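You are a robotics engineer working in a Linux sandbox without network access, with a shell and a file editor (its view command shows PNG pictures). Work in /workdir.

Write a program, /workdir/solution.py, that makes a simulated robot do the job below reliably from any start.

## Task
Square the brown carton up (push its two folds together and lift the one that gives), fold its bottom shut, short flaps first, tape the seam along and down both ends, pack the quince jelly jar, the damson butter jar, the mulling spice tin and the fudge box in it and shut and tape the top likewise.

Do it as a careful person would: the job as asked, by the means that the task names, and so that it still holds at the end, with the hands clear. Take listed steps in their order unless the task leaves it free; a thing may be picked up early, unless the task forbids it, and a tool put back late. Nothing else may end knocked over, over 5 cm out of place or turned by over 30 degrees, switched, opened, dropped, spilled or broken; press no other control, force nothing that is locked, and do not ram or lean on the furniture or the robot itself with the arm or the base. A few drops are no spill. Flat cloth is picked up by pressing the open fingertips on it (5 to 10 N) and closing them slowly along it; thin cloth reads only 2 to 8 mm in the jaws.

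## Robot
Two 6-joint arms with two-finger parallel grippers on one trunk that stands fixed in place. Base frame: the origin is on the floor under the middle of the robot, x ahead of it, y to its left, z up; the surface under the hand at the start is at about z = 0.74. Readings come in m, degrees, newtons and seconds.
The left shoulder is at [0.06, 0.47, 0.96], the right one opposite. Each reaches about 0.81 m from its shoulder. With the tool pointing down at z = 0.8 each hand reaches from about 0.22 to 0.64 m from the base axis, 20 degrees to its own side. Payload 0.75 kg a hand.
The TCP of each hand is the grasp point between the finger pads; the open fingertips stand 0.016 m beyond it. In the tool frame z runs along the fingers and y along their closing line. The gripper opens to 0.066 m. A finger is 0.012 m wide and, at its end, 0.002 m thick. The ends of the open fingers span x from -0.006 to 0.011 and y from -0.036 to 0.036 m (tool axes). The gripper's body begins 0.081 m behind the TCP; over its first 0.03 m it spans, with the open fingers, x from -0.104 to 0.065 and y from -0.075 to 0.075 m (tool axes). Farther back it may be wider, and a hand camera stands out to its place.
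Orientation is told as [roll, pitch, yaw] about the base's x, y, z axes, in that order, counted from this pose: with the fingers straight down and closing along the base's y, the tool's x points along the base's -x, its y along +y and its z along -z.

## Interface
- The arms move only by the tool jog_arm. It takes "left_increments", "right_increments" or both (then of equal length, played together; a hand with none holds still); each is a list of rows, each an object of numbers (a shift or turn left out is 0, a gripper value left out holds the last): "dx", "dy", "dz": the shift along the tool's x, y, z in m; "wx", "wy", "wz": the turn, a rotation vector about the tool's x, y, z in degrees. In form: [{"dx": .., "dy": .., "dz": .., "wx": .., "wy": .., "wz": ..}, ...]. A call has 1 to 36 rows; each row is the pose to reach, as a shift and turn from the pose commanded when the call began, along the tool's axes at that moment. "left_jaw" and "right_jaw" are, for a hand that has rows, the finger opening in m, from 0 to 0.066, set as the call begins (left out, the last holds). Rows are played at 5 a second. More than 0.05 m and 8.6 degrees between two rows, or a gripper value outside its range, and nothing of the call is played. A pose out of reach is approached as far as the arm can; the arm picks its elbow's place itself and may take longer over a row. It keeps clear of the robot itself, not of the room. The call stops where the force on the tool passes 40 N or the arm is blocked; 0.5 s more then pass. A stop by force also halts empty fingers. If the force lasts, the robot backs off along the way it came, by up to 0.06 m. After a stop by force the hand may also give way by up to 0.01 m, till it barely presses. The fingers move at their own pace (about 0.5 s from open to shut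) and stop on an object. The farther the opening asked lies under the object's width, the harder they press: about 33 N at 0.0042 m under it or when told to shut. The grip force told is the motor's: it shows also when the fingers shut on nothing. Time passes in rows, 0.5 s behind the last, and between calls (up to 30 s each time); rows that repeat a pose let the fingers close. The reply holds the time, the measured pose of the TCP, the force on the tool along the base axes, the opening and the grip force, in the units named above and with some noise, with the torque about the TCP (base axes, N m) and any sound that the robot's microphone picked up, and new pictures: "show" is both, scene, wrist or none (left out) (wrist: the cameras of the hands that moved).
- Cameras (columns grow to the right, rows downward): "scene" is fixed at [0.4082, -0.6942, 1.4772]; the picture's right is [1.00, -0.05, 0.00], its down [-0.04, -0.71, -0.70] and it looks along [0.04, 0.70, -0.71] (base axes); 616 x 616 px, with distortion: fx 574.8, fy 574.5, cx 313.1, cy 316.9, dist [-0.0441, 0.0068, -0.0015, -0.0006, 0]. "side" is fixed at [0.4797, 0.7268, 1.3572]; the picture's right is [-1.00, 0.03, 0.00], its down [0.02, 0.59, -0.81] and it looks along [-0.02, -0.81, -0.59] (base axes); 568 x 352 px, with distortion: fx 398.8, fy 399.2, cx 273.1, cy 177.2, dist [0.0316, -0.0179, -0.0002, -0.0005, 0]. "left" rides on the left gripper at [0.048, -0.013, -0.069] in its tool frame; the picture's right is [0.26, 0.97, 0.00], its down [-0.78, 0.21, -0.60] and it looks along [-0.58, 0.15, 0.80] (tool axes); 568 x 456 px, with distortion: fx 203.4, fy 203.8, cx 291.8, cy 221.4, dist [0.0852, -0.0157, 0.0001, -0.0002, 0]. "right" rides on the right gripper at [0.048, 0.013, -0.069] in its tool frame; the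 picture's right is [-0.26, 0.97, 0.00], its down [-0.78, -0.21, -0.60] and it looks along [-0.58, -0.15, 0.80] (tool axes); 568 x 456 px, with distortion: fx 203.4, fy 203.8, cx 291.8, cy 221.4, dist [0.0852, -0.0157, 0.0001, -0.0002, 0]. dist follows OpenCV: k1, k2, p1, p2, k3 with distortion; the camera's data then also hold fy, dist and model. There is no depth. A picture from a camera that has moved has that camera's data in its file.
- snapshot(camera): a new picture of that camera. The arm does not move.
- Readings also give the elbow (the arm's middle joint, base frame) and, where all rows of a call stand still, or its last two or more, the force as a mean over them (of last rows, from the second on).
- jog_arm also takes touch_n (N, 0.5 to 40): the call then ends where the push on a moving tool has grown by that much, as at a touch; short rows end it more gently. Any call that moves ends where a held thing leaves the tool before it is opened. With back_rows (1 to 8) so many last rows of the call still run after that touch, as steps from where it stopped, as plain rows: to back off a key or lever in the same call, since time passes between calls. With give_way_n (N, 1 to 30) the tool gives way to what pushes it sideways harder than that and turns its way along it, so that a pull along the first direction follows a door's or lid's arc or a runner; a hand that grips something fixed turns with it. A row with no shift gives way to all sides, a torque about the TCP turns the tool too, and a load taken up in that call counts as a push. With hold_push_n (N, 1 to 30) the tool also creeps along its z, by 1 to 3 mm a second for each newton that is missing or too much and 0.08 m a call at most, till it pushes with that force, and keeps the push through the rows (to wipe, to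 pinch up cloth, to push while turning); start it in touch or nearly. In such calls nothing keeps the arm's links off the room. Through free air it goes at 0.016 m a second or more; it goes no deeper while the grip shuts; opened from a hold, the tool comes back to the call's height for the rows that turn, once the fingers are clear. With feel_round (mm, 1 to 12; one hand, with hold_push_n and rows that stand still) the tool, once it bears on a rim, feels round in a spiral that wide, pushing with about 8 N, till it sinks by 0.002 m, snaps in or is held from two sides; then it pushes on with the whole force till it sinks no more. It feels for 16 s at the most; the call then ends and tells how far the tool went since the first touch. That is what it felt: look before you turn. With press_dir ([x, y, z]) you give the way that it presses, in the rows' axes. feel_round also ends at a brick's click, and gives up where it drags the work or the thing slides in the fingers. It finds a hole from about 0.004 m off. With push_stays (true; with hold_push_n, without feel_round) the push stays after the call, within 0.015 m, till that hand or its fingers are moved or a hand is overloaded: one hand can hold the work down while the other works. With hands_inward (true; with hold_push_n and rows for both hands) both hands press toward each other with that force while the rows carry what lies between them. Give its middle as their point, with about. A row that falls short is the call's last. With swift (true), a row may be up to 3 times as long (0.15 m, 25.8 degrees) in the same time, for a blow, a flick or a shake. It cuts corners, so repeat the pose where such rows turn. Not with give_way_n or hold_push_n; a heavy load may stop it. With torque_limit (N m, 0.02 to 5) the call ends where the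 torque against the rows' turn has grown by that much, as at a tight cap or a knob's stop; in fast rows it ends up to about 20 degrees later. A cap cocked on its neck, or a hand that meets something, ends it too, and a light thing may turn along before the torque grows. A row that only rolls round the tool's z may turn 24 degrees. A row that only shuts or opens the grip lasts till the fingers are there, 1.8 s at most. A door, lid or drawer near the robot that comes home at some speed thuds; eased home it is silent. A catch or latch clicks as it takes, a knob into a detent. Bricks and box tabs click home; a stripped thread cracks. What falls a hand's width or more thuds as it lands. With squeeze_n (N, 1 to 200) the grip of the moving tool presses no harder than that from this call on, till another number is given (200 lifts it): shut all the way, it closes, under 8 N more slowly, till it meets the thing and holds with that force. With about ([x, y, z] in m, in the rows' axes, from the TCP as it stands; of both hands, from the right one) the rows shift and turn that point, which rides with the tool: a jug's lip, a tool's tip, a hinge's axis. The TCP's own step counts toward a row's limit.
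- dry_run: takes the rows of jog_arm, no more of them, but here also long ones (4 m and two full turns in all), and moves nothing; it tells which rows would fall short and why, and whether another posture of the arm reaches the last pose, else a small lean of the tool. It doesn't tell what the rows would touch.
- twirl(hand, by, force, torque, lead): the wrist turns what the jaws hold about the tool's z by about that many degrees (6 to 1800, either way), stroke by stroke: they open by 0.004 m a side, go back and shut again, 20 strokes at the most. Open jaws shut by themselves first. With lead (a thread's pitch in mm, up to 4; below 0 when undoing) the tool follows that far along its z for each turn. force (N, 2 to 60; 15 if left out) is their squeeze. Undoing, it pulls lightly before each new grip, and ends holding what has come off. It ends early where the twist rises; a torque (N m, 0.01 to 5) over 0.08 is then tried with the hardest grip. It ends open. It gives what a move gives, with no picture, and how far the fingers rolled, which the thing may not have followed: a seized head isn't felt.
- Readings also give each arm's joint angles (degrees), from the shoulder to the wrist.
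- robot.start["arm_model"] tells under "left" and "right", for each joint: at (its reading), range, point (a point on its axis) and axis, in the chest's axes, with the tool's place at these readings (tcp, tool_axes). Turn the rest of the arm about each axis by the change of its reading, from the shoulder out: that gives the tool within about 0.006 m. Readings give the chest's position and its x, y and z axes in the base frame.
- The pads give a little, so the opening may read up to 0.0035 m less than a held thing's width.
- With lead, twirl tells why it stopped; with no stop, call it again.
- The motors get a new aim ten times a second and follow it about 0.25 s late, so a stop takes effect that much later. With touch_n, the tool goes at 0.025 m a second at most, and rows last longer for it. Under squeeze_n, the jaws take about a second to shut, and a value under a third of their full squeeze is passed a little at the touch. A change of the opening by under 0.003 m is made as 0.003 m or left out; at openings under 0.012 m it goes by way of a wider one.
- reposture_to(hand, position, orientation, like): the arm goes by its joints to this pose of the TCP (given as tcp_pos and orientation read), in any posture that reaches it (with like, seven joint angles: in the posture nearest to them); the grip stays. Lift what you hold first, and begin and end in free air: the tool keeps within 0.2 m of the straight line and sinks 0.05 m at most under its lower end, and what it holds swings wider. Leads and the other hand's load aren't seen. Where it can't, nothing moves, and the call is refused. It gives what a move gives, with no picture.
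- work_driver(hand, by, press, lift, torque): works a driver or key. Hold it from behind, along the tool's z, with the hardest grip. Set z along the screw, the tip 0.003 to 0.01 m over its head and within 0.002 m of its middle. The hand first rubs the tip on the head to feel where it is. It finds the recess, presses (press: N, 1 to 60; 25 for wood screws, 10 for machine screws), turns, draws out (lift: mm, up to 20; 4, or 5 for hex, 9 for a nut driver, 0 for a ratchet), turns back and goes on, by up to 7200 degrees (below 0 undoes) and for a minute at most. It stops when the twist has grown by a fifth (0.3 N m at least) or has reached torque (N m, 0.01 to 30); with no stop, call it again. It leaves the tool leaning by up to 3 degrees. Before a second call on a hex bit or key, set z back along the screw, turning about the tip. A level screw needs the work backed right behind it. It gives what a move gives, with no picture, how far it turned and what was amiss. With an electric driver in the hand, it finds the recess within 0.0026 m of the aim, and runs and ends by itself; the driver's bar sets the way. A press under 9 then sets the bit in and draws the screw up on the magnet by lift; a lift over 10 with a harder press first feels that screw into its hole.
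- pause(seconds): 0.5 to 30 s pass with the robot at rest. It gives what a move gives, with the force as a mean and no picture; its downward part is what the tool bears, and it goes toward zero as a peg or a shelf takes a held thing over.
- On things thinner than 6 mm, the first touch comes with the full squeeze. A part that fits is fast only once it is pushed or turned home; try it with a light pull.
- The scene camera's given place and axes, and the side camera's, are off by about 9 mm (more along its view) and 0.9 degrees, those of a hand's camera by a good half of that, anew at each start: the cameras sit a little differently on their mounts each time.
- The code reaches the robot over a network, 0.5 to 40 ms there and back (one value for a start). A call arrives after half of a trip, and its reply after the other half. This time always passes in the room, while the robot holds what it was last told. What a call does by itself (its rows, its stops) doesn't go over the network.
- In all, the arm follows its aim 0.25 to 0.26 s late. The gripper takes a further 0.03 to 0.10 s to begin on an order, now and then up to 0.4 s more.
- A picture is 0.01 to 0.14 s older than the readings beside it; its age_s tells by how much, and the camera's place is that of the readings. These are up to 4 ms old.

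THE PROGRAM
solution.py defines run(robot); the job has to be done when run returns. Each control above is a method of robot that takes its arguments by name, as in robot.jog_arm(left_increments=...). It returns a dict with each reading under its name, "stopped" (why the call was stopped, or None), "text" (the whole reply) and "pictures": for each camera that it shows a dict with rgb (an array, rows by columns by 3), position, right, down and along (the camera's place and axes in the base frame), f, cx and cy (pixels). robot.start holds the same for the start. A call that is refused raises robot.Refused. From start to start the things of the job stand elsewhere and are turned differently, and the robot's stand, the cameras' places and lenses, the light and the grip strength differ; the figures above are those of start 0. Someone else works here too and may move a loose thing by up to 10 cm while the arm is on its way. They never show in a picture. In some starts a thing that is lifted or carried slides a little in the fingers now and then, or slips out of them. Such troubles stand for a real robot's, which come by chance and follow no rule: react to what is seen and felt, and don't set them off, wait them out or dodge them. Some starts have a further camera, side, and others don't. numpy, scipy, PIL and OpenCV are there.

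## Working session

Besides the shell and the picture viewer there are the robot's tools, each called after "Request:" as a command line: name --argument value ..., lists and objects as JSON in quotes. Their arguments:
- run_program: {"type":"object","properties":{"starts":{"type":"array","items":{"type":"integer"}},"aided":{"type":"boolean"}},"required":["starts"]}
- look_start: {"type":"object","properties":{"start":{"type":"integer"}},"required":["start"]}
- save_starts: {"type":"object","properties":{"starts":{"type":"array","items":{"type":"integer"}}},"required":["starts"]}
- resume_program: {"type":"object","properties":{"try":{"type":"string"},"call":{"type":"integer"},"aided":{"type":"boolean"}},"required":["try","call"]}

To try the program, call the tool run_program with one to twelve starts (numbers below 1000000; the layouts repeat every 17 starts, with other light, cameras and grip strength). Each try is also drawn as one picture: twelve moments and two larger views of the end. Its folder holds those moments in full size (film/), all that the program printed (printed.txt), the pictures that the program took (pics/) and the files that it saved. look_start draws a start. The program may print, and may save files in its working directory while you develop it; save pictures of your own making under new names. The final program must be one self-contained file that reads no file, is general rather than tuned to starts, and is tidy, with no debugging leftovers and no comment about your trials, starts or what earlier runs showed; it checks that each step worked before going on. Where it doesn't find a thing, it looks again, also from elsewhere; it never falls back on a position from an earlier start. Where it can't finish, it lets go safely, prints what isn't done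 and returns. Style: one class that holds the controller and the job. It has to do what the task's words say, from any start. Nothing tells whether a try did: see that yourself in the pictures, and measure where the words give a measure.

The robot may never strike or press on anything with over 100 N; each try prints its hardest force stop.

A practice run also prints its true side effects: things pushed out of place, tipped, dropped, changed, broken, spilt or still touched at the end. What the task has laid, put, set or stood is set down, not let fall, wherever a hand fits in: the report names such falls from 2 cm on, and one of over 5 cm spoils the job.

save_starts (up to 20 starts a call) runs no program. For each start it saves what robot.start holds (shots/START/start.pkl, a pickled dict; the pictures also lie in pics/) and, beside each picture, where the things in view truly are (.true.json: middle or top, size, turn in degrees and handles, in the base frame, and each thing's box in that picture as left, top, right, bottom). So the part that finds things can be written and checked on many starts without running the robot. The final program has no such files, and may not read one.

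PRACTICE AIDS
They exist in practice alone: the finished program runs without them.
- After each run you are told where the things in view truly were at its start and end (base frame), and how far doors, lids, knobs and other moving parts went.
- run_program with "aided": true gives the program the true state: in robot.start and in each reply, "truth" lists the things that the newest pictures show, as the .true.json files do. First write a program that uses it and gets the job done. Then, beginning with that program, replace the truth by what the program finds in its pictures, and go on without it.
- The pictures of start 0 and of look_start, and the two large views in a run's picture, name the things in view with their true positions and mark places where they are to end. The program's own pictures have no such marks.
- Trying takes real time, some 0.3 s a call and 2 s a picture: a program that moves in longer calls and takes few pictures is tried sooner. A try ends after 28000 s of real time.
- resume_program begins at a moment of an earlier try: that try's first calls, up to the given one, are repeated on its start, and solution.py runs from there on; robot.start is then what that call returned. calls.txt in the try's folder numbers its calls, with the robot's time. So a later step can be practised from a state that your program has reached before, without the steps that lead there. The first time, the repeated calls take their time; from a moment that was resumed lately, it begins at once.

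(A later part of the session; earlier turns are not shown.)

View /tmp/m.png

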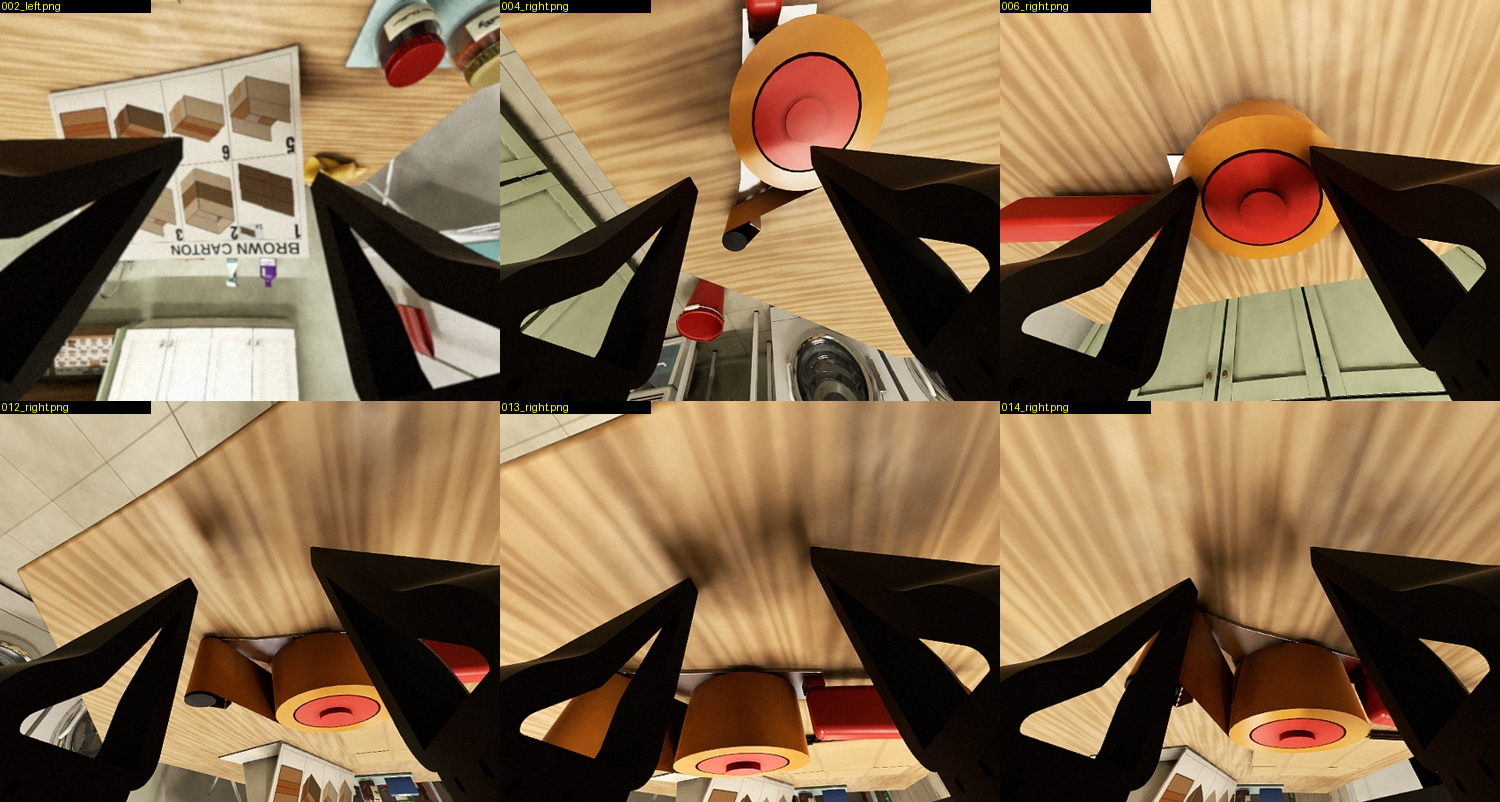

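```bash
cd /workdir; python3 -c "
from PIL import Image
import cv2, numpy as np
M=Image.new('RGB',(1500,1250))
def c(f,box,pos,sz,rot=0):
    M.paste(Image.open(f).crop(box).rotate(rot).resize(sz,Image.LANCZOS),pos)
c('shots/1/pics/000_scene.png',(490,480,616,606),(0,0),(500,500))
c('runs/003_start0/pics/004_right.png',(230,180,360,310),(500,0),(500,500))
c('runs/002_start0/pics/002_right.png',(320,326,450,456),(1000,0),(500,500))
im=np.array(Image.open('shots/15/pics/000_scene.png').convert('RGB'))
src=np.float32([[228,62],[382,137],[313,253],[189,168]])*616/400
src[:,0]-=0
Hm=cv2.getPerspectiveTransform(src,np.float32([[0,0],[1100,0],[1100,750],[0,750]]))
M.paste(Image.fromarray(cv2.warpPerspective(im,Hm,(1100,750),flags=cv2.INTER_CUBIC)),(0,500))
c('shots/9/pics/000_scene.png',(540,520,616,616),(1100,500),(400,500))
M.save('/tmp/m.png')
"; grep -h "tape gun" -r shots/*/pics/*.true.json | python3 -c "
import sys,json,re
for l in sys.stdin:
    for t in json.loads(l)['things']:
        if 'gun' in t['name']: print(t)
"
```

```text
(no output)
```

View /tmp/m.png

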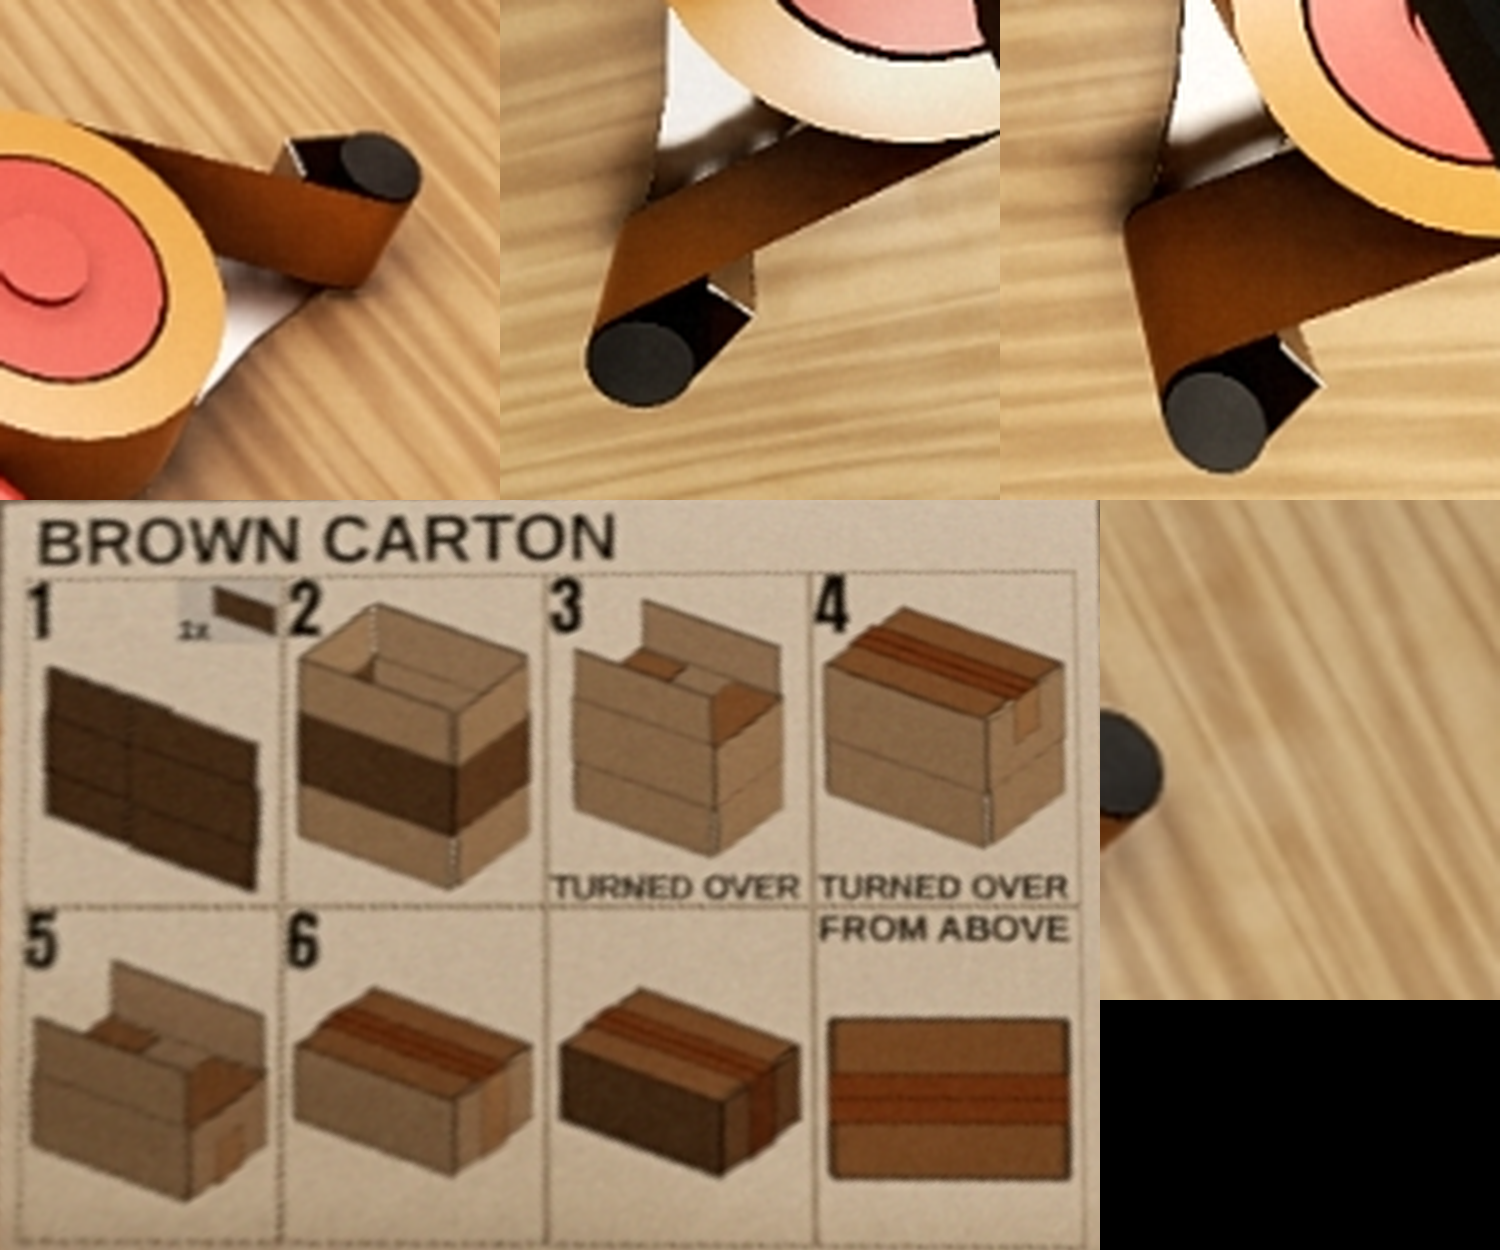

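```bash
cd /workdir/dev && cat > lib0.py <<'EOF'
import numpy as np, json, pickle, os, time
from scipy.spatial.transform import Rotation as Rot
np.set_printoptions(precision=4, suppress=True, linewidth=200)
R0=np.diag([-1.,1,-1])
def rpy(r,p,y): return Rot.from_euler('xyz',[r,p,y],degrees=True).as_matrix()@R0
def torpy(R): return Rot.from_matrix(R@R0).as_euler('xyz',degrees=True)
def rv(v): return Rot.from_rotvec(np.asarray(v,float),degrees=True).as_matrix()
def torv(R): return Rot.from_matrix(R).as_rotvec(degrees=True)
def V(*a): return np.array(a,float)
def unit(v): v=np.asarray(v,float); return v/np.linalg.norm(v)
def frame(z,y):
    z=unit(z); y=np.asarray(y,float); y=unit(y-z*(y@z)); return np.stack([np.cross(y,z),y,z],1)
def aim(az,tilt,spin=0):
    "fingers lean by tilt toward azimuth az; spin about own axis (0: big camera on the upper side)"
    return Rz(az)@Ry(180-tilt)@Rz(spin)
def Rz(a): c,s=np.cos(np.radians(a)),np.sin(np.radians(a)); return np.array([[c,-s,0],[s,c,0],[0,0,1]])
def Ry(a): c,s=np.cos(np.radians(a)),np.sin(np.radians(a)); return np.array([[c,0,s],[0,1,0],[-s,0,c]])
def Rx(a): c,s=np.cos(np.radians(a)),np.sin(np.radians(a)); return np.array([[1,0,0],[0,c,-s],[0,s,c]])
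H=('left','right')
SH={'left':V(.06,.47,.96),'right':V(.06,-.47,.96)}
SG={'left':V(-1,1,1,-1,1,-1),'right':V(1,1,1,1,1,1)}
LIM=np.array([[-175,175],[-104,70],[2,178],[-175,175],[-105,126],[-175,175]],float)
LW=0.1997
def fk(h,q,full=False):
    q=np.array(q,float)*SG[h]
    A=Rz(q[0]); e=SH[h]+A@Ry(q[1])@V(.05955,0,.3); F=A@Ry(q[1]+q[2]); w=e+F[:,2]*.3
    G=F@Rz(q[3]); R=G@Ry(q[4])@Rz(q[5]); p=w+R[:,2]*LW
    if full:
        ax=np.array([V(0,0,1),A[:,1],A[:,1],F[:,2],G[:,1],R[:,2]])*SG[h][:,None]
        return p,R,np.array([SH[h],SH[h],e,w,w,w]),ax
    return p,R
def ik(h,p,R,near=None,flip=False):
    w=p-R[:,2]*LW-SH[h]; q1=np.degrees(np.arctan2(w[1],w[0])); r=np.hypot(w[0],w[1]); d=np.hypot(r,w[2])
    a=np.hypot(.05955,.3); off=np.degrees(np.arctan2(.05955,.3))
    c=(a*a+d*d-.09)/(2*a*d)
    if abs(c)>1: return None
    q2=np.degrees(np.arctan2(r,w[2])-np.arccos(c))-off
    q3=180-np.degrees(np.arccos((a*a+.09-d*d)/(.6*a)))+off
    M=(Rz(q1)@Ry(q2+q3)).T@R
    S=[]
    for s in (1,-1):
        q5=s*np.degrees(np.arccos(np.clip(M[2,2],-1,1))); q4=np.degrees(np.arctan2(s*M[1,2],s*M[0,2])); q6=np.degrees(np.arctan2(s*M[2,1],-s*M[2,0]))
        S.append(V(q1,q2,q3,q4,q5,q6)*SG[h])
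    if near is None: return S[int(flip)]
    return min(S,key=lambda q:np.abs(q-near).sum())
def margin(q): return -99 if q is None else min((q-LIM[:,0]).min(),(LIM[:,1]-q).min())
def q6(L,h): return np.array(L[h+'_joint angles'],float)[[0,1,3,4,5,6]]
def cstate(T):
    D={t['name'].replace('brown carton ',''):t for t in T or []}; o=''
    if 'brown carton' in D: t=D['brown carton']; o+=f"C{t['centre']} yaw {t['yaw']} tilt {t['tilt']} "
    for k,t in sorted(D.items()):
        if 'now' in t: o+=''.join(w[0] for w in k.split()[:2])+f"={t['now']:.0f} "
    for k,t in D.items():
        if 'gun' in k: o+=f"G{t['centre']} yaw {t['yaw']} tilt {t['tilt']} "
    return o
class B:
    def __init__(s,robot,prev=None):
        s.r=robot; s.last=robot.start; s.n=0; s.f=open('out.txt','w'); s.log=[]
        s.cmd={h:(s.pose(h)[0],R0.copy()) for h in H}
        if prev:
            d,k=prev; lg=[e for e in pickle.load(open(f'/workdir/runs/{d}/log.pkl','rb')) if e['n']<=k]
            s.cmd=dict(lg[-1]['cmd']); s.n=k; s.log=lg
    def say(s,*a): print(*a,file=s.f,flush=True)
    def pose(s,h): return np.array(s.last[h+'_tcp_pos'],float),rpy(*s.last[h+'_orientation'])
    def rep(s,tag='',hands=H):
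        L=s.last
        s.say(f"[{s.n}] {tag} t={L['time']} {L.get('stopped') or ''} {cstate(L.get('truth'))}")
        for h in hands:
            p,R=s.pose(h); cp,cR=s.cmd[h]
            s.say(f"   {h[0]} p={np.round(p,3)} e={np.round((p-cp)*1000).astype(int)} er={np.round(torv(R@cR.T),1)} F={np.round(L[h+'_wrist_force']).astype(int)} w={L[h+'_grip_width']} g={L[h+'_grasp_force']:.0f} q={q6(L,h).round().astype(int)}")
        for l in L['text'].split('\n'):
            if not l.startswith(('left_','right_','time','chest')) and 'allow a turn' not in l: s.say('   >',l)
        s.log.append(dict(n=s.n,tag=tag,cmd=dict(s.cmd),L={k:v for k,v in s.last.items() if k!='pictures'}))
    def path(s,h,wps,step,ang):
        p,R=s.cmd[h]; out=[]
        for q,Q in wps:
            q=np.array(q,float); w=torv(R.T@Q)
            n=max(1,int(np.ceil(max(np.linalg.norm(q-p)/step,np.linalg.norm(w)/ang))))
            out+=[(p+(q-p)*i/n,R@rv(w*i/n)) for i in range(1,n+1)]
            p,R=q,Q
        return out
    def go(s,left=None,right=None,step=0.03,ang=7,hold=0,tag='',raw=False,**kw):
        P={}
        for h,w in (('left',left),('right',right)):
            if w is None: continue
            if isinstance(w,tuple): w=[w]
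            P[h]=list(w) if raw else s.path(h,w,step,ang)
        n=max(len(v) for v in P.values())+hold
        for h in P: P[h]+= [P[h][-1]]*(n-len(P[h]))
        show=kw.pop('show',None)
        for i in range(0,n,36):
            a=dict(kw)
            for h in P:
                p,R=s.cmd[h]; rows=[]
                for q,Q in P[h][i:i+36]:
                    d=R.T@(q-p); w=torv(R.T@Q)
                    rows.append(dict(zip(('dx','dy','dz','wx','wy','wz'),map(float,[*d,*w]))))
                a[h+'_increments']=rows
            if show and i+36>=n: a['show']=show
            s.last=s.r.jog_arm(**a); s.n+=1
            for h in P: s.cmd[h]=P[h][i:i+36][-1]
            st=s.last.get('stopped')
            s.rep(tag,list(P))
            if st:
                for h in P: s.cmd[h]=s.pose(h)
                s.log[-1]['cmd']=dict(s.cmd)
                return False
        return True
    def jaw(s,h,w,hold=4,**kw):
        return s.go(**{h:s.cmd[h],h+'_jaw':w},hold=hold,tag=f'jaw {w}',**kw)
    def post(s,h,p,R,like=None,tag='post'):
        a=dict(hand=h,position=[float(v) for v in p],orientation=[float(v) for v in torpy(R)])
        if like is None: like=ik(h,p,R)
        a['like']=[float(v) for v in np.insert(like,2,0)]
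        s.last=s.r.reposture_to(**a); s.n+=1; s.cmd[h]=(np.array(p,float),R); s.rep(tag,[h])
    def pause(s,t,hands=()):
        s.last=s.r.pause(seconds=t); s.n+=1; s.rep('pause',hands)
    def snap(s,*cs):
        for c in cs:
            r=s.r.snapshot(camera=c); s.pic=r['pictures'][c]
            s.snaplast=r
            if 'truth' in r: s.last['truth']=r['truth']
            s.log.append(dict(n=s.n,tag='snap '+c,cmd=dict(s.cmd),L={**s.last,**r,'pictures':None},pic={k:v for k,v in s.pic.items()}))
    def truth(s): return {t['name'].replace('brown carton ',''):t for t in s.last.get('truth',[])}
    def done(s): pickle.dump(s.log,open('log.pkl','wb'))
EOF
cat > /workdir/dev/mk.sh <<'EOF'
#!/bin/bash
cat > /workdir/solution.py <<EOT
import sys; sys.path.insert(0,'/workdir/dev')
from lib0 import *
$(cat $1)
def run(robot):
    b=B(robot,globals().get('PREV'))
    try: main(b)
    finally: b.done()
EOT
EOF
chmod +x mk.sh
cat > e3.py <<'EOF'
def main(b):
    rng=np.random.default_rng(0)
    b.post('right',V(.4,-.3,.95),rpy(0,0,0))
    b.post('left',V(.35,.25,.98),rpy(0,0,0))
    b.pause(2,H)
    b.post('left',V(.35,.25,.98),rpy(0,0,0))
    for i in range(60):
        W={}
        for h,lo,hi in (('right',(.28,-.6,.87),(.52,-.12,1.05)),('left',(.28,.12,.9),(.5,.5,1.05))):
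            while 1:
                p=rng.uniform(lo,hi); az=np.degrees(np.arctan2(*(p-SH[h])[1::-1]))
                R=aim(az+rng.uniform(-40,40),rng.uniform(-15,50),rng.uniform(-70,70))
                if i%3: 
                    p=b.cmd[h][0]+rng.normal(0,.015,3); R=b.cmd[h][1]@rv(rng.normal(0,3,3))
                if all(margin(ik(h,*w))>8 and ik(h,*w)[4]>20 for w in b.path(h,[(p,R)],.03,7)): break
            W[h]=(p,R)
        b.go(**W,hold=i%2*3)
        if i%10==9: b.pause(2,H)
EOF
./mk.sh e3.py
python3 -c "
from lib0 import *
import pickle
s=pickle.load(open('../shots/0/start.pkl','rb'))
for h in H:
    m=s['arm_model'][h]; q=np.array(m['at'])[[0,1,3,4,5,6]]; p,R=fk(h,q); print(p,m['tcp'],torpy(R),ik(h,p,R),q)
for i in range(17):
    s=pickle.load(open(f'../shots/{i}/start.pkl','rb')); print(i,s['left_tcp_pos'],s['left_orientation'],s['right_tcp_pos'],s['right_orientation'],s['chest position'],s['arm_model']['left']['point'][1],list(s['pictures']),[p['rgb'].shape[:2] for p in s['pictures'].values()])
"
```

```text
[0.325  0.1423 1.0566] [0.3251, 0.1423, 0.0965] [ 0.5955  0.4564 -0.0364] [51.05 12.81 73.96 -0.02 93.98 51.01] [51.05 12.81 73.96 -0.02 93.98 51.01]
[ 0.3401 -0.0958  0.9706] [0.3402, -0.0958, 0.0105] [-0.6635  0.4987  0.1071] [53.18 23.28 74.72 -0.   82.83 53.07] [53.18 23.28 74.72  0.   82.83 53.07]
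0 [0.3251, 0.1421, 1.0564] [0.6, 0.4, 0.0] [0.3402, -0.0958, 0.9706] [-0.7, 0.5, 0.1] [-0.0001, -0.0001, 0.9598] [0.06, 0.47, 0.0] ['scene', 'right', 'left', 'side'] [(616, 616), (456, 568), (456, 568), (352, 568)]
1 [0.3083, 0.1748, 1.0655] [0.5, 0.4, 0.0] [0.2679, -0.1111, 1.0669] [-0.6, 0.3, 0.0] [0.0, -0.0001, 0.96] [0.06, 0.47, 0.0] ['scene', 'right', 'left', 'side'] [(616, 616), (456, 568), (456, 568), (352, 568)]
2 [0.3851, 0.1629, 0.9712] [0.5, 0.5, -0.1] [0.3124, -0.1667, 1.0432] [-0.4, 0.4, 0.0] [-0.0, -0.0001, 0.96] [0.06, 0.47, 0.0] ['scene', 'right', 'left', 'side'] [(616, 616), (456, 568), (456, 568), (352, 568)]
3 [0.3263, 0.1376, 1.0489] [0.6, 0.6, 0.0] [0.3182, -0.1555, 1.0542] [-0.4, 0.3, 0.1] [-0.0, 0.0001, 0.9598] [0.06, 0.47, 0.0] ['scene', 'right', 'left', 'side'] [(616, 616), (456, 568), (456, 568), (352, 568)]
4 [0.3663, 0.3036, 1.0731] [0.4, 0.5, -0.1] [0.3517, -0.0308, 0.9693] [-0.7, 0.6, 0.0] [-0.0002, -0.0, 0.9599] [0.06, 0.47, 0.0] ['scene', 'right', 'left', 'side'] [(616, 616), (456, 568), (456, 568), (352, 568)]
5 [0.3247, 0.1401, 1.0327] [0.5, 0.5, 0.0] [0.3403, -0.0963, 1.0045] [-0.6, 0.4, 0.1] [-0.0, -0.0001, 0.9601] [0.06, 0.47, 0.0] ['scene', 'right', 'left', 'side'] [(616, 616), (456, 568), (456, 568), (352, 568)]
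6 [0.3123, 0.1673, 1.0455] [0.5, 0.4, 0.0] [0.3853, -0.1608, 0.9705] [-0.6, 0.6, 0.1] [-0.0, -0.0001, 0.9599] [0.06, 0.47, 0.0] ['scene', 'right', 'left', 'side'] [(616, 616), (456, 568), (456, 568), (352, 568)]
7 [0.3661, 0.2689, 1.0528] [0.4, 0.5, -0.1] [0.3459, -0.075, 1.0374] [-0.7, 0.5, 0.0] [0.0001, -0.0, 0.9599] [0.06, 0.47, 0.0] ['scene', 'right', 'left', 'side'] [(616, 616), (456, 568), (456, 568), (352, 568)]
8 [0.3621, 0.2105, 1.0374] [0.5, 0.4, 0.0] [0.3806, -0.1733, 0.9967] [-0.5, 0.5, 0.1] [0.0001, 0.0, 0.9599] [0.06, 0.47, 0.0] ['scene', 'right', 'left', 'side'] [(616, 616), (456, 568), (456, 568), (352, 568)]
9 [0.3308, 0.1274, 1.057] [0.5, 0.4, -0.1] [0.3274, -0.1348, 1.0203] [-0.5, 0.5, 0.0] [0.0001, 0.0001, 0.9601] [0.06, 0.47, 0.0] ['scene', 'right', 'left', 'side'] [(616, 616), (456, 568), (456, 568), (352, 568)]
10 [0.3353, 0.1135, 1.0279] [0.6, 0.5, -0.1] [0.311, -0.1707, 1.0642] [-0.4, 0.3, 0.0] [-0.0, -0.0, 0.96] [0.06, 0.47, 0.0] ['scene', 'right', 'left', 'side'] [(616, 616), (456, 568), (456, 568), (352, 568)]
11 [0.37, 0.3382, 1.0686] [0.2, 0.6, -0.1] [0.2899, 0.004, 1.0416] [-0.8, 0.4, 0.1] [-0.0, 0.0001, 0.9603] [0.06, 0.47, 0.0] ['scene', 'right', 'left', 'side'] [(616, 616), (456, 568), (456, 568), (352, 568)]
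12 [0.2678, 0.1122, 1.0654] [0.6, 0.3, -0.1] [0.3127, -0.1659, 1.0509] [-0.5, 0.3, 0.0] [0.0001, 0.0002, 0.9598] [0.06, 0.47, 0.0] ['scene', 'right', 'left', 'side'] [(616, 616), (456, 568), (456, 568), (352, 568)]
13 [0.3496, 0.0526, 0.9691] [0.8, 0.5, -0.1] [0.3533, -0.2245, 1.0251] [-0.3, 0.4, 0.0] [-0.0001, 0.0002, 0.9601] [0.06, 0.47, 0.0] ['scene', 'right', 'left', 'side'] [(616, 616), (456, 568), (456, 568), (352, 568)]
14 [0.3782, 0.1776, 0.9715] [0.4, 0.4, 0.0] [0.3316, -0.1241, 1.024] [-0.6, 0.4, 0.0] [0.0001, 0.0001, 0.96] [0.06, 0.47, 0.0] ['scene', 'right', 'left', 'side'] [(616, 616), (456, 568), (456, 568), (352, 568)]
15 [0.3559, 0.2202, 0.9975] [0.3, 0.5, 0.0] [0.2858, -0.0493, 1.0406] [-0.6, 0.3, -0.1] [-0.0002, 0.0, 0.9599] [0.06, 0.47, 0.0] ['scene', 'right', 'left', 'side'] [(616, 616), (456, 568), (456, 568), (352, 568)]
16 [0.3365, 0.1121, 1.0392] [0.6, 0.3, -0.1] [0.3049, -0.1806, 1.0816] [-0.5, 0.4, 0.0] [-0.0, -0.0001, 0.9601] [0.06, 0.47, 0.0] ['scene', 'right', 'left', 'side'] [(616, 616), (456, 568), (456, 568), (352, 568)]
```

Request:
run_program --starts '[0]'

```text
start 0: the program ran to its end; ended at 139 s after 70 calls; force stops 0; side effects: none; picture: runs/004_start0/film.png
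truly, at the start (base frame, m): brown carton middle [0.47, -0.14, 0.742], turned -90.0 degrees; quince jelly jar middle [0.616, 0.315, 0.784], turned -86.0 degrees; brown carton inside top [0.425, -0.14, 0.818], turned -90.0 degrees; damson butter jar middle [0.614, 0.225, 0.784], turned -86.0 degrees; mulling spice tin middle [0.516, 0.318, 0.773], turned -100.0 degrees; fudge box middle [0.514, 0.228, 0.766], turned -89.0 degrees; brown carton left bottom flap middle [0.385, -0.105, 0.748], turned to 0.0 degrees (shut 90.0, open 0.0); brown carton front bottom flap middle [0.381, -0.14, 0.742], turned to 0.0 degrees (shut 90.0, open 0.0); brown carton left wall middle [0.47, -0.105, 0.748], turned to 2.0 degrees (shut 90.0, open 0.0); brown carton back bottom flap middle [0.381, -0.29, 0.751], turned to 0.0 degrees (shut 90.0, open 0.0); brown carton left top flap middle [0.555, -0.105, 0.748], turned to 0.0 degrees (shut 90.0, open 0.0); brown carton front top flap middle [0.559, -0.14, 0.742], turned to 0.0 degrees (shut 90.0, open 0.0); brown carton back wall middle [0.47, -0.29, 0.751], turned to 178.0 degrees (shut 90.0, open 0.0); brown carton right bottom flap middle [0.385, -0.325, 0.744], turned to -0.0 degrees (shut 90.0, open 0.0); brown carton right wall middle [0.47, -0.325, 0.744], turned to 2.0 degrees (shut 90.0, open 0.0); brown carton back top flap middle [0.559, -0.29, 0.751], turned to 0.0 degrees (shut 90.0, open 0.0)
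truly, at the end (base frame, m): brown carton middle [0.47, -0.14, 0.742], turned -90.0 degrees; quince jelly jar middle [0.616, 0.315, 0.784], turned -86.0 degrees; brown carton inside top [0.425, -0.14, 0.818], turned -90.0 degrees; damson butter jar middle [0.614, 0.225, 0.784], turned -86.0 degrees; mulling spice tin middle [0.516, 0.318, 0.773], turned -100.0 degrees; fudge box middle [0.514, 0.228, 0.766], turned -89.0 degrees; red tape gun middle [0.543, -0.572, 0.769], turned -13.0 degrees; preserves board middle [0.565, 0.272, 0.744], turned -92.0 degrees; brown carton right top flap middle [0.555, -0.325, 0.744], turned to -0.0 degrees (shut 90.0, open 0.0); brown carton back wall middle [0.47, -0.29, 0.751], turned to 178.0 degrees (shut 90.0, open 0.0); brown carton back top flap middle [0.559, -0.29, 0.751], turned to 0.0 degrees (shut 90.0, open 0.0); brown carton back bottom flap middle [0.381, -0.29, 0.751], turned to 0.0 degrees (shut 90.0, open 0.0)
truly, parts that move: brown carton left bottom flap turns from 90 (shut) to 0 (open) degrees: 0 at the start, 0 to 0 on the way, 0 at the end; brown carton front bottom flap turns from 90 (shut) to 0 (open) degrees: 0 at the start, 0 to 0 on the way, 0 at the end; brown carton left wall turns from 90 (shut) to 0 (open) degrees: 2 at the start, 2 to 2 on the way, 2 at the end; brown carton back bottom flap turns from 90 (shut) to 0 (open) degrees: 0 at the start, 0 to 0 on the way, 0 at the end; brown carton left top flap turns from 90 (shut) to 0 (open) degrees: 0 at the start, 0 to 0 on the way, 0 at the end; brown carton front top flap turns from 90 (shut) to 0 (open) degrees: 0 at the start, 0 to 0 on the way, 0 at the end; brown carton back wall turns from 90 (shut) to 0 (open) degrees: 178 at the start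, 178 to 178 on the way, 178 at the end; brown carton right bottom flap turns from 90 (shut) to 0 (open) degrees: -0 at the start, -0 to -0 on the way, -0 at the end
```

```bash
cd /workdir/dev; head -12 ../runs/004_start0/out.txt; cat > an1.py <<'EOF'
from lib0 import *
import sys
lg=pickle.load(open(sys.argv[1]+'/log.pkl','rb'))
for h in H:
    prev=None; D=[]
    for e in lg:
        L=e['L']; qm=ik(h,np.array(L[h+'_tcp_pos']),rpy(*L[h+'_orientation']),q6(L,h)); qc=ik(h,*e['cmd'][h],qm)
        if prev is not None:
            D.append(np.r_[qc-prev,qm-qc,q6(L,h)-qc])
            if h=='right' and e['n']<40: print(e['n'],e['tag'],np.round(qc-prev,1),np.round(qm-qc,2),np.round(L[h+'_wrist_force']))
        prev=qc
    D=np.array(D)[4:]
    for j in range(6):
        up=D[D[:,j]>2,6+j]; dn=D[D[:,j]<-2,6+j]; print(h,j,'up %.2f+-%.2f dn %.2f+-%.2f'%(up.mean(),up.std(),dn.mean(),dn.std()))
EOF
python3 an1.py ../runs/004_start0
```

```text
[1] post t=1.3  
   r p=[ 0.4   -0.3    0.937] e=[  0   1 -13] er=[-0.7  1.8  0.1] F=[12  8  0] w=0.0661 g=0 q=[ 27   9 102   0  70  26]
[2] post t=2.6  
   l p=[0.35  0.248 0.969] e=[  0  -2 -11] er=[ 1.2  1.5 -0. ] F=[11 -9  2] w=0.0661 g=0 q=[ 38   5 102   0  75  37]
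[3] pause t=5.1  
   l p=[0.35  0.249 0.968] e=[ -1  -1 -12] er=[ 1.2  1.5 -0. ] F=[11 -9  2] w=0.0661 g=0 q=[ 37   5 102   0  75  37]
   r p=[ 0.399 -0.3    0.936] e=[ -1  -1 -13] er=[-0.7  1.8  0. ] F=[10  5  0] w=0.0661 g=0 q=[ 26   9 102   0  70  26]
[4] post t=5.9  
   l p=[0.35  0.249 0.968] e=[ -1  -1 -12] er=[ 1.2  1.5 -0. ] F=[ 9 -8  1] w=0.0661 g=0 q=[ 37   5 102   0  75  37]
[5]  t=9.6  
   l p=[0.413 0.395 0.979] e=[ 0 -3 -2] er=[-0.1  0.5 -0.2] F=[ 5 -2  3] w=0.0661 g=0 q=[ 27 -11 127 -40  46 143]
   r p=[ 0.433 -0.469  0.878] e=[0 1 1] er=[ 0.4 -0.1  0.2] F=[2 0 4] w=0.0661 g=0 q=[ 15   4 133 -61  34 161]
left 0 up -0.14+-0.27 dn 0.19+-0.31
left 1 up 0.05+-0.28 dn 1.41+-0.83
left 2 up -0.06+-0.40 dn 0.89+-0.30
left 3 up -0.16+-0.32 dn 0.23+-0.28
left 4 up -0.29+-0.25 dn 0.16+-0.36
left 5 up -0.20+-0.40 dn 0.14+-0.50
2 post [0. 0. 0. 0. 0. 0.] [-0.08  1.93  0.17  0.18 -0.17 -0.25] [11.  6. -0.]
3 pause [0. 0. 0. 0. 0. 0.] [-0.09  1.86  0.24  0.19 -0.18 -0.16] [10.  5. -0.]
4 post [0. 0. 0. 0. 0. 0.] [-0.09  1.86  0.24  0.19 -0.18 -0.16] [10.  6. -2.]
5  [-11.2  -2.8  30.3 -61.  -35.8 134.8] [-0.01 -0.31  0.16  0.22 -0.39 -0.21] [2. 0. 4.]
6  [ 2.8  3.4 -5.6  8.2  6.2 -4.3] [-0.25 -0.15  0.81 -0.   -0.53  0.15] [-9. -5.  1.]
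7  [-1.1  0.8 -3.   3.2 -3.6  1.4] [ 0.22  0.28  0.64 -0.28  0.36  0.09] [-11.  -2.   3.]
8  [ -23.7   -8.7    1.7   50.3   12.8 -141.6] [ 0.04  0.8   0.57 -0.08 -0.17  0.25] [-1.  1. -4.]
9  [-2.4  3.1  0.6 -1.5 -1.4  2.5] [-0.1  -0.3   0.06  0.09  0.45 -0.38] [-0.  2.  5.]
10  [ 2.6  2.5  5.6 -3.  -9.1  5.3] [-0.3  -0.15 -0.3   0.26  0.68 -0.46] [ 2. -1.  6.]
11  [  7.1   4.6 -17.6 -10.2  -4.7  13.4] [-0.    0.78 -0.16  0.01  0.55  0.11] [-12.  -1.   2.]
12  [ 1.6  0.3 -1.5 -2.9  1.2 -2.1] [-0.11  0.76 -0.09  0.26  0.15  0.42] [-12.  -1.   1.]
13  [-4.2  1.7 -0.7 -0.1 -5.  -1.7] [0.17 0.37 0.43 0.01 0.58 0.11] [-11.   0.   2.]
14  [ 26.4   1.2  -8.5  -5.5   9.2 -31.8] [ 0.03  0.26  0.78 -0.14 -0.15  0.64] [-9. -4.  0.]
15 pause [0. 0. 0. 0. 0. 0.] [ 0.08  0.31  0.7  -0.31 -0.09  0.81] [-8. -5.  0.]
16  [-3.4  4.8 -9.6  4.4  5.1 -7.4] [ 0.13  0.22  0.59 -0.05  0.13 -0.21] [-12.  -5.  -1.]
17  [ -7.5  -3.7   8.   18.6  -6.6 -16.3] [ 0.12  2.09  0.16 -0.35  0.01  0.25] [15.  4. -2.]
18  [ 23.8 -14.2   4.5 -18.4   0.8  12.2] [ 0.17  1.78  0.63 -0.22  0.21  0.47] [ 4.  3. -5.]
19  [-4.5  2.5  0.2  7.8 -3.1 -9.3] [ 0.35  0.06  0.36 -0.47  0.65  0.51] [-5. -3.  2.]
20  [-2.6  2.1 -5.2  6.8  6.4 -4. ] [ 0.55 -0.09  1.27 -0.8  -0.46  0.75] [-10.  -6.  -3.]
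21  [-27.4   2.9  10.8   6.2   8.9 -18.3] [ 0.14  0.18  0.45  0.19 -0.56  0.19] [0. 0. 4.]
22  [  0.5  -2.1   7.5   1.3 -11.6  -3.8] [ 0.04  2.02  0.18 -0.22 -0.14  0.15] [12.  0. -3.]
23  [-2.9 -2.1 -3.4 -0.9  2.8 -4.3] [ 0.32  2.39  0.46  0.02 -0.2   0.2 ] [-0.  1. -8.]
24  [ 0.  -2.3 -1.9 20.5 -1.3 47.8] [-0.36  1.93  0.31 -0.03  0.38 -0.51] [ 9. -0. -3.]
25  [ 4.4  2.5 -0.2 -2.9 -2.2  4.4] [-0.07 -0.04  0.46  0.14  0.11 -0.23] [-5.  0.  1.]
26 pause [0. 0. 0. 0. 0. 0.] [-0.07 -0.04  0.5   0.16  0.07 -0.26] [-5. -1.  2.]
27  [-1.8 -2.6 -1.7 -5.6  4.2  9.8] [ 0.01  1.82  0.65 -0.03  0.22 -0.01] [ 2.  1. -8.]
28  [  18.5   -6.9    2.    -8.2   19.8 -101.7] [-0.16  1.98  0.33  0.09 -0.28  0.32] [ 4.  1. -6.]
29  [ 0.1 -9.1  6.1 -1.4 -0.2 -1.4] [ 0.02  1.75 -0.29  0.01  0.03  0.4 ] [10.  4.  2.]
30  [-0.7 -6.2  7.1  0.3 -4.9 -3.3] [ 0.06  1.17 -0.07 -0.2   0.31  0.06] [9. 3. 3.]
31  [-10.7  41.9 -56.5  -6.1  32.8  64.4] [ 0.01 -0.37  1.73 -0.09 -0.6  -0.65] [-16.  -3.  -5.]
32  [ 4.2  2.8 -4.9 -1.2  6.2  5.9] [-0.21  0.1   1.14  0.09 -0.33 -0.19] [-14.  -4.  -4.]
33  [ 2.   1.7 -1.2 -1.2  0.2 -2. ] [-0.12 -0.05  1.43  0.15 -0.51  0.43] [-16.  -5.  -6.]
34  [-37.7 -34.9  60.4  31.4 -63.6  -9.6] [ 0.48  1.73 -0.15 -0.98  0.28  1.09] [11. -4. -0.]
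35  [-1.4  3.2 -1.1  4.7  1.5 -8.7] [ 0.14 -0.11  0.81 -0.58 -0.16  0.37] [-9.  5. -2.]
36  [-2.2  3.7 -2.9  1.  -0.2 -3.4] [ 0.07 -0.16  0.99 -0.06  0.17 -0.16] [-9.  5.  0.]
37 pause [0. 0. 0. 0. 0. 0.] [ 0.08 -0.13  0.89 -0.12  0.1  -0.1 ] [-8.  4.  1.]
38  [ 66.9  21.2 -40.8 -35.6  48.2  -1.9] [-0.07  0.17  1.14  0.35 -0.69  0.28] [-10.  -9.  -4.]
39  [ -1.4  -2.6  10.7   2.7 -10.7  -2.3] [ 0.14  2.23  0.32 -0.35 -0.07  0.16] [11. 10.  0.]
right 0 up -0.12+-0.19 dn 0.10+-0.21
right 1 up 0.07+-0.29 dn 1.79+-0.38
right 2 up 0.03+-0.38 dn 0.73+-0.46
right 3 up -0.21+-0.34 dn 0.21+-0.28
right 4 up -0.20+-0.31 dn 0.25+-0.32
right 5 up -0.21+-0.33 dn 0.18+-0.42
```

```bash
cd /workdir/dev; cat > an2.py <<'EOF'
from lib0 import *
import sys
lg=pickle.load(open(sys.argv[1]+'/log.pkl','rb'))
for h in H:
    prev=None; D=[]
    for e in lg:
        L=e['L']; qm=ik(h,np.array(L[h+'_tcp_pos']),rpy(*L[h+'_orientation']),q6(L,h)); qc=ik(h,*e['cmd'][h],qm)
        p,R,P,A=fk(h,qm,True)
        rad=unit(np.r_[(P[3]-SH[h])[:2],0])
        ms=[(.8,(P[1]+P[2])/2,1),(.75,(P[2]+P[3])/2,2),(.9,P[3]+R[:,2]*.07,4)]
        tg=[sum(m*9.81*((c-P[j])@rad) for m,c,k in ms if k>=j) for j in (1,2,4)]
        if prev is not None: D.append(np.r_[qc-prev,qm-qc,tg])
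        prev=qc
    D=np.array(D)[4:]
    for j,k in ((1,0),(2,1)):
        for nm,m in (('up',D[:,j]>2.5),('dn',D[:,j]<-2.5)):
            x=D[m,12+k]; y=D[m,6+j]; c=np.polyfit(x,y,1); print(h,j,nm,m.sum(),c,(y-np.polyval(c,x)).std(),x.min(),x.max())
EOF
python3 an2.py ../runs/004_start0
```

```text
left 1 up 21 [ 0.1059 -0.4654] 0.22514914131064306 1.414767344023791 8.152594710081594
left 1 dn 17 [0.2516 0.3475] 0.6125663010239086 0.7746746473892423 7.797812715421735
left 2 up 21 [-0.1878  0.6178] 0.40769595359424815 3.2686144951833587 3.9947359549288137
left 2 dn 21 [0.1528 0.3334] 0.30639065298717943 3.2732337360047685 4.084198154339672
right 1 up 16 [ 0.1451 -0.7151] 0.2773371266979565 4.083781534994894 7.696616840946358
right 1 dn 18 [0.2546 0.4685] 0.26293911322061314 2.796807429182687 6.7056889249256715
right 2 up 20 [ 0.1394 -0.4107] 0.3227942775293428 2.602734801196442 3.970936848549486
right 2 dn 21 [0.0342 0.5666] 0.43342774164791636 2.792623259212521 3.971608982523324
```

```bash
cd /workdir/dev; python3 - <<'EOF'
s=open('lib0.py').read()
a=s.index('class B:'); 
head=s[:a]
body='''def band(h,q,load=0.):
    p,R,P,A=fk(h,q,True); rad=unit(np.r_[(P[3]-SH[h])[:2],0])
    t=9.81*(.8*((P[1]+P[2])/2-P[1])+.75*((P[2]+P[3])/2-P[1])+.9*(P[3]+R[:,2]*.07-P[1]))@rad
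    up=V(-.12,-.55+.12*t,0,-.2,-.22,-.2); dn=V(.12,.4+.25*t,.8,.2,.22,.2)
    return (up+dn)/2,(dn-up)/2
def lag(h,q,s):
    c,w=band(h,q); return c-w*s
class B:
    def __init__(s,robot,prev=None):
        s.r=robot; s.last=robot.start; s.n=0; s.f=open('out.txt','w'); s.log=[]
        s.cmd={h:(s.pose(h)[0],R0.copy()) for h in H}
        s.at={h:s.pose(h) for h in H}; s.q={h:q6(s.last,h) for h in H}; s.dir={h:np.zeros(6) for h in H}
        if prev:
            d,k=prev; lg=[e for e in pickle.load(open(f'/workdir/runs/{d}/log.pkl','rb')) if e['n']<=k]
            for a in ('cmd','at','q','dir'): setattr(s,a,dict(lg[-1][a]))
            s.n=k; s.log=lg
            for e in s.log: e.pop('pic',None)
    def say(s,*a): print(*a,file=s.f,flush=True)
    def pose(s,h): return np.array(s.last[h+'_tcp_pos'],float),rpy(*s.last[h+'_orientation'])
    def state(s): return dict(n=s.n,cmd=dict(s.cmd),at=dict(s.at),q=dict(s.q),dir=dict(s.dir))
    def rep(s,tag='',hands=H):
        L=s.last
        s.say(f"[{s.n}] {tag} t={L['time']} {L.get('stopped') or ''} {cstate(L.get('truth'))}")
        for h in hands:
            p,R=s.pose(h); cp,cR=s.at[h]
            s.say(f"   {h[0]} p={np.round(p,3)} e={np.round((p-cp)*1000).astype(int)} er={np.round(torv(R@cR.T),1)} F={np.round(L[h+'_wrist_force']).astype(int)} w={L[h+'_grip_width']} g={L[h+'_grasp_force']:.0f} q={q6(L,h).round().astype(int)}")
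        for l in L['text'].split('\\n'):
            if not l.startswith(('left_','right_','time','chest')) and 'allow a turn' not in l: s.say('   >',l)
        s.log.append(dict(s.state(),tag=tag,L={k:v for k,v in s.last.items() if k!='pictures'}))
        if s.last.get('pictures'): s.log[-1]['pics']={c:{k:v for k,v in p.items() if k!='rgb'} for c,p in s.last['pictures'].items()}
    def path(s,h,wps,step,ang):
        p,R=s.at[h]; out=[]
        for q,Q in wps:
            q=np.array(q,float); w=torv(R.T@Q)
            n=max(1,int(np.ceil(max(np.linalg.norm(q-p)/step,np.linalg.norm(w)/ang))))
            out+=[(p+(q-p)*i/n,R@rv(w*i/n)) for i in range(1,n+1)]
            p,R=q,Q
        return out
    def go(s,left=None,right=None,step=0.025,ang=6,hold=0,tag='',raw=False,**kw):
        P={}; C={}
        for h,w in (('left',left),('right',right)):
            if w is None: continue
            if isinstance(w,tuple): w=[w]
            P[h]=list(w) if raw else s.path(h,w,step,ang)
        n=max(len(v) for v in P.values())+hold
        for h in P:
            P[h]+= [P[h][-1]]*(n-len(P[h])); q=s.q[h]; d=s.dir[h]; C[h]=[]
            for p,R in P[h]:
                q2=ik(h,p,R,q)
                if margin(q2)<0: raise RuntimeError(f'{h} out of reach {p} {torpy(R)} {q2}')
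                d=np.clip(d+(q2-q)/.25,-1,1); q=q2
                C[h].append((fk(h,q-lag(h,q,d)),q,d))
        show=kw.pop('show',None)
        for i in range(0,n,36):
            a=dict(kw)
            for h in P:
                p,R=s.cmd[h]; rows=[]
                for (q,Q),_,_ in C[h][i:i+36]:
                    d=R.T@(q-p); w=torv(R.T@Q)
                    rows.append(dict(zip(('dx','dy','dz','wx','wy','wz'),map(float,[*d,*w]))))
                a[h+'_increments']=rows
            if show and i+36>=n: a['show']=show
            s.last=s.r.jog_arm(**a); s.n+=1
            for h in P: s.cmd[h],s.q[h],s.dir[h]=C[h][i:i+36][-1]; s.at[h]=P[h][i:i+36][-1]
            st=s.last.get('stopped')
            s.rep(tag,list(P))
            if st:
                for h in P: s.at[h]=s.cmd[h]=s.pose(h); s.q[h]=q6(s.last,h)
                s.log[-1].update(s.state())
                return False
        return True
    def jaw(s,h,w,hold=3,**kw):
        return s.go(**{h:s.at[h],h+'_jaw':w},hold=hold,tag=f'jaw {w}',**kw)
    def post(s,h,p,R,like=None,tag='post'):
        q=ik(h,p,R,like); d=np.clip((q-s.q[h])/.25,-1,1); c=fk(h,q-lag(h,q,d))
        a=dict(hand=h,position=[float(v) for v in c[0]],orientation=[float(v) for v in torpy(c[1])],like=[float(v) for v in np.insert(q,2,0)])
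        s.last=s.r.reposture_to(**a); s.n+=1; s.cmd[h]=c; s.at[h]=(np.array(p,float),R); s.q[h]=q; s.dir[h]=d; s.rep(tag,[h])
    def pause(s,t,hands=()):
        s.last=s.r.pause(seconds=t); s.n+=1; s.rep('pause',hands)
    def snap(s,*cs):
        for c in cs:
            r=s.r.snapshot(camera=c); s.pic=r['pictures'][c]
            if 'truth' in r: s.last['truth']=r['truth']
            s.log.append(dict(s.state(),tag='snap '+c,L={**s.last,**r,'pictures':None},pic={k:v for k,v in s.pic.items()}))
    def truth(s): return {t['name'].replace('brown carton ',''):t for t in s.last.get('truth',[])}
    def done(s): pickle.dump(s.log,open('log.pkl','wb'))
def tip(p,R,d=.016): return (np.array(p,float)-R[:,2]*d,R)
'''
open('lib0.py','w').write(head+body)
EOF
cat > e4.py <<'EOF'
def main(b):
    t0=time.time()
    cx,cy,_=b.truth()['brown carton']['centre']
    RL=aim(-90,35); RR=aim(90,25)
    yl=cy+.11; yr=cy-.26
    b.post('left',*tip((cx,yl+.03,.85),RL))
    b.post('right',*tip((cx,yr-.03,.85),RR))
    b.go(left=tip((cx,yl+.02,.77),RL),right=tip((cx,yr-.02,.77),RR),left_jaw=.05,right_jaw=.05,show='wrist')
    for z in (.755,.748,.742):
        b.go(left=tip((cx,yl+.02,z),RL),right=tip((cx,yr-.02,z),RR),hold=2)
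    b.snap('left','right')
    b.go(left=tip((cx,yl,.742),RL),right=tip((cx,yr,.742),RR),step=.005,hold=2)
    b.go(right=tip((cx,yr+.01,.742),RR),left=b.at['left'],step=.005,hold=2,show='both')
    def arc(a,r=.145): return tip((cx,cy-.11-r*np.cos(np.radians(a)),.743+r*np.sin(np.radians(a))),RR)
    for a in (5,10,20,40,60,80,90):
        a0=np.degrees(np.arctan2(b.at['right'][0][2]-.743-.016*.9,cy-.11-b.at['right'][0][1]))
        b.go(right=[arc(x,.138) for x in np.arange(a,max(a0,0),-5)[::-1]] or arc(a,.138),left=b.at['left'],step=.008,tag=str(a))
    b.snap('scene','side','right')
    b.pause(2)
    b.go(right=tip((cx,cy-.2,.95),RR),step=.01)
    b.pause(2); b.pause(5)
    b.snap('scene')
    b.say(time.time()-t0)
EOF
./mk.sh e4.py
```

```text
(no output)
```

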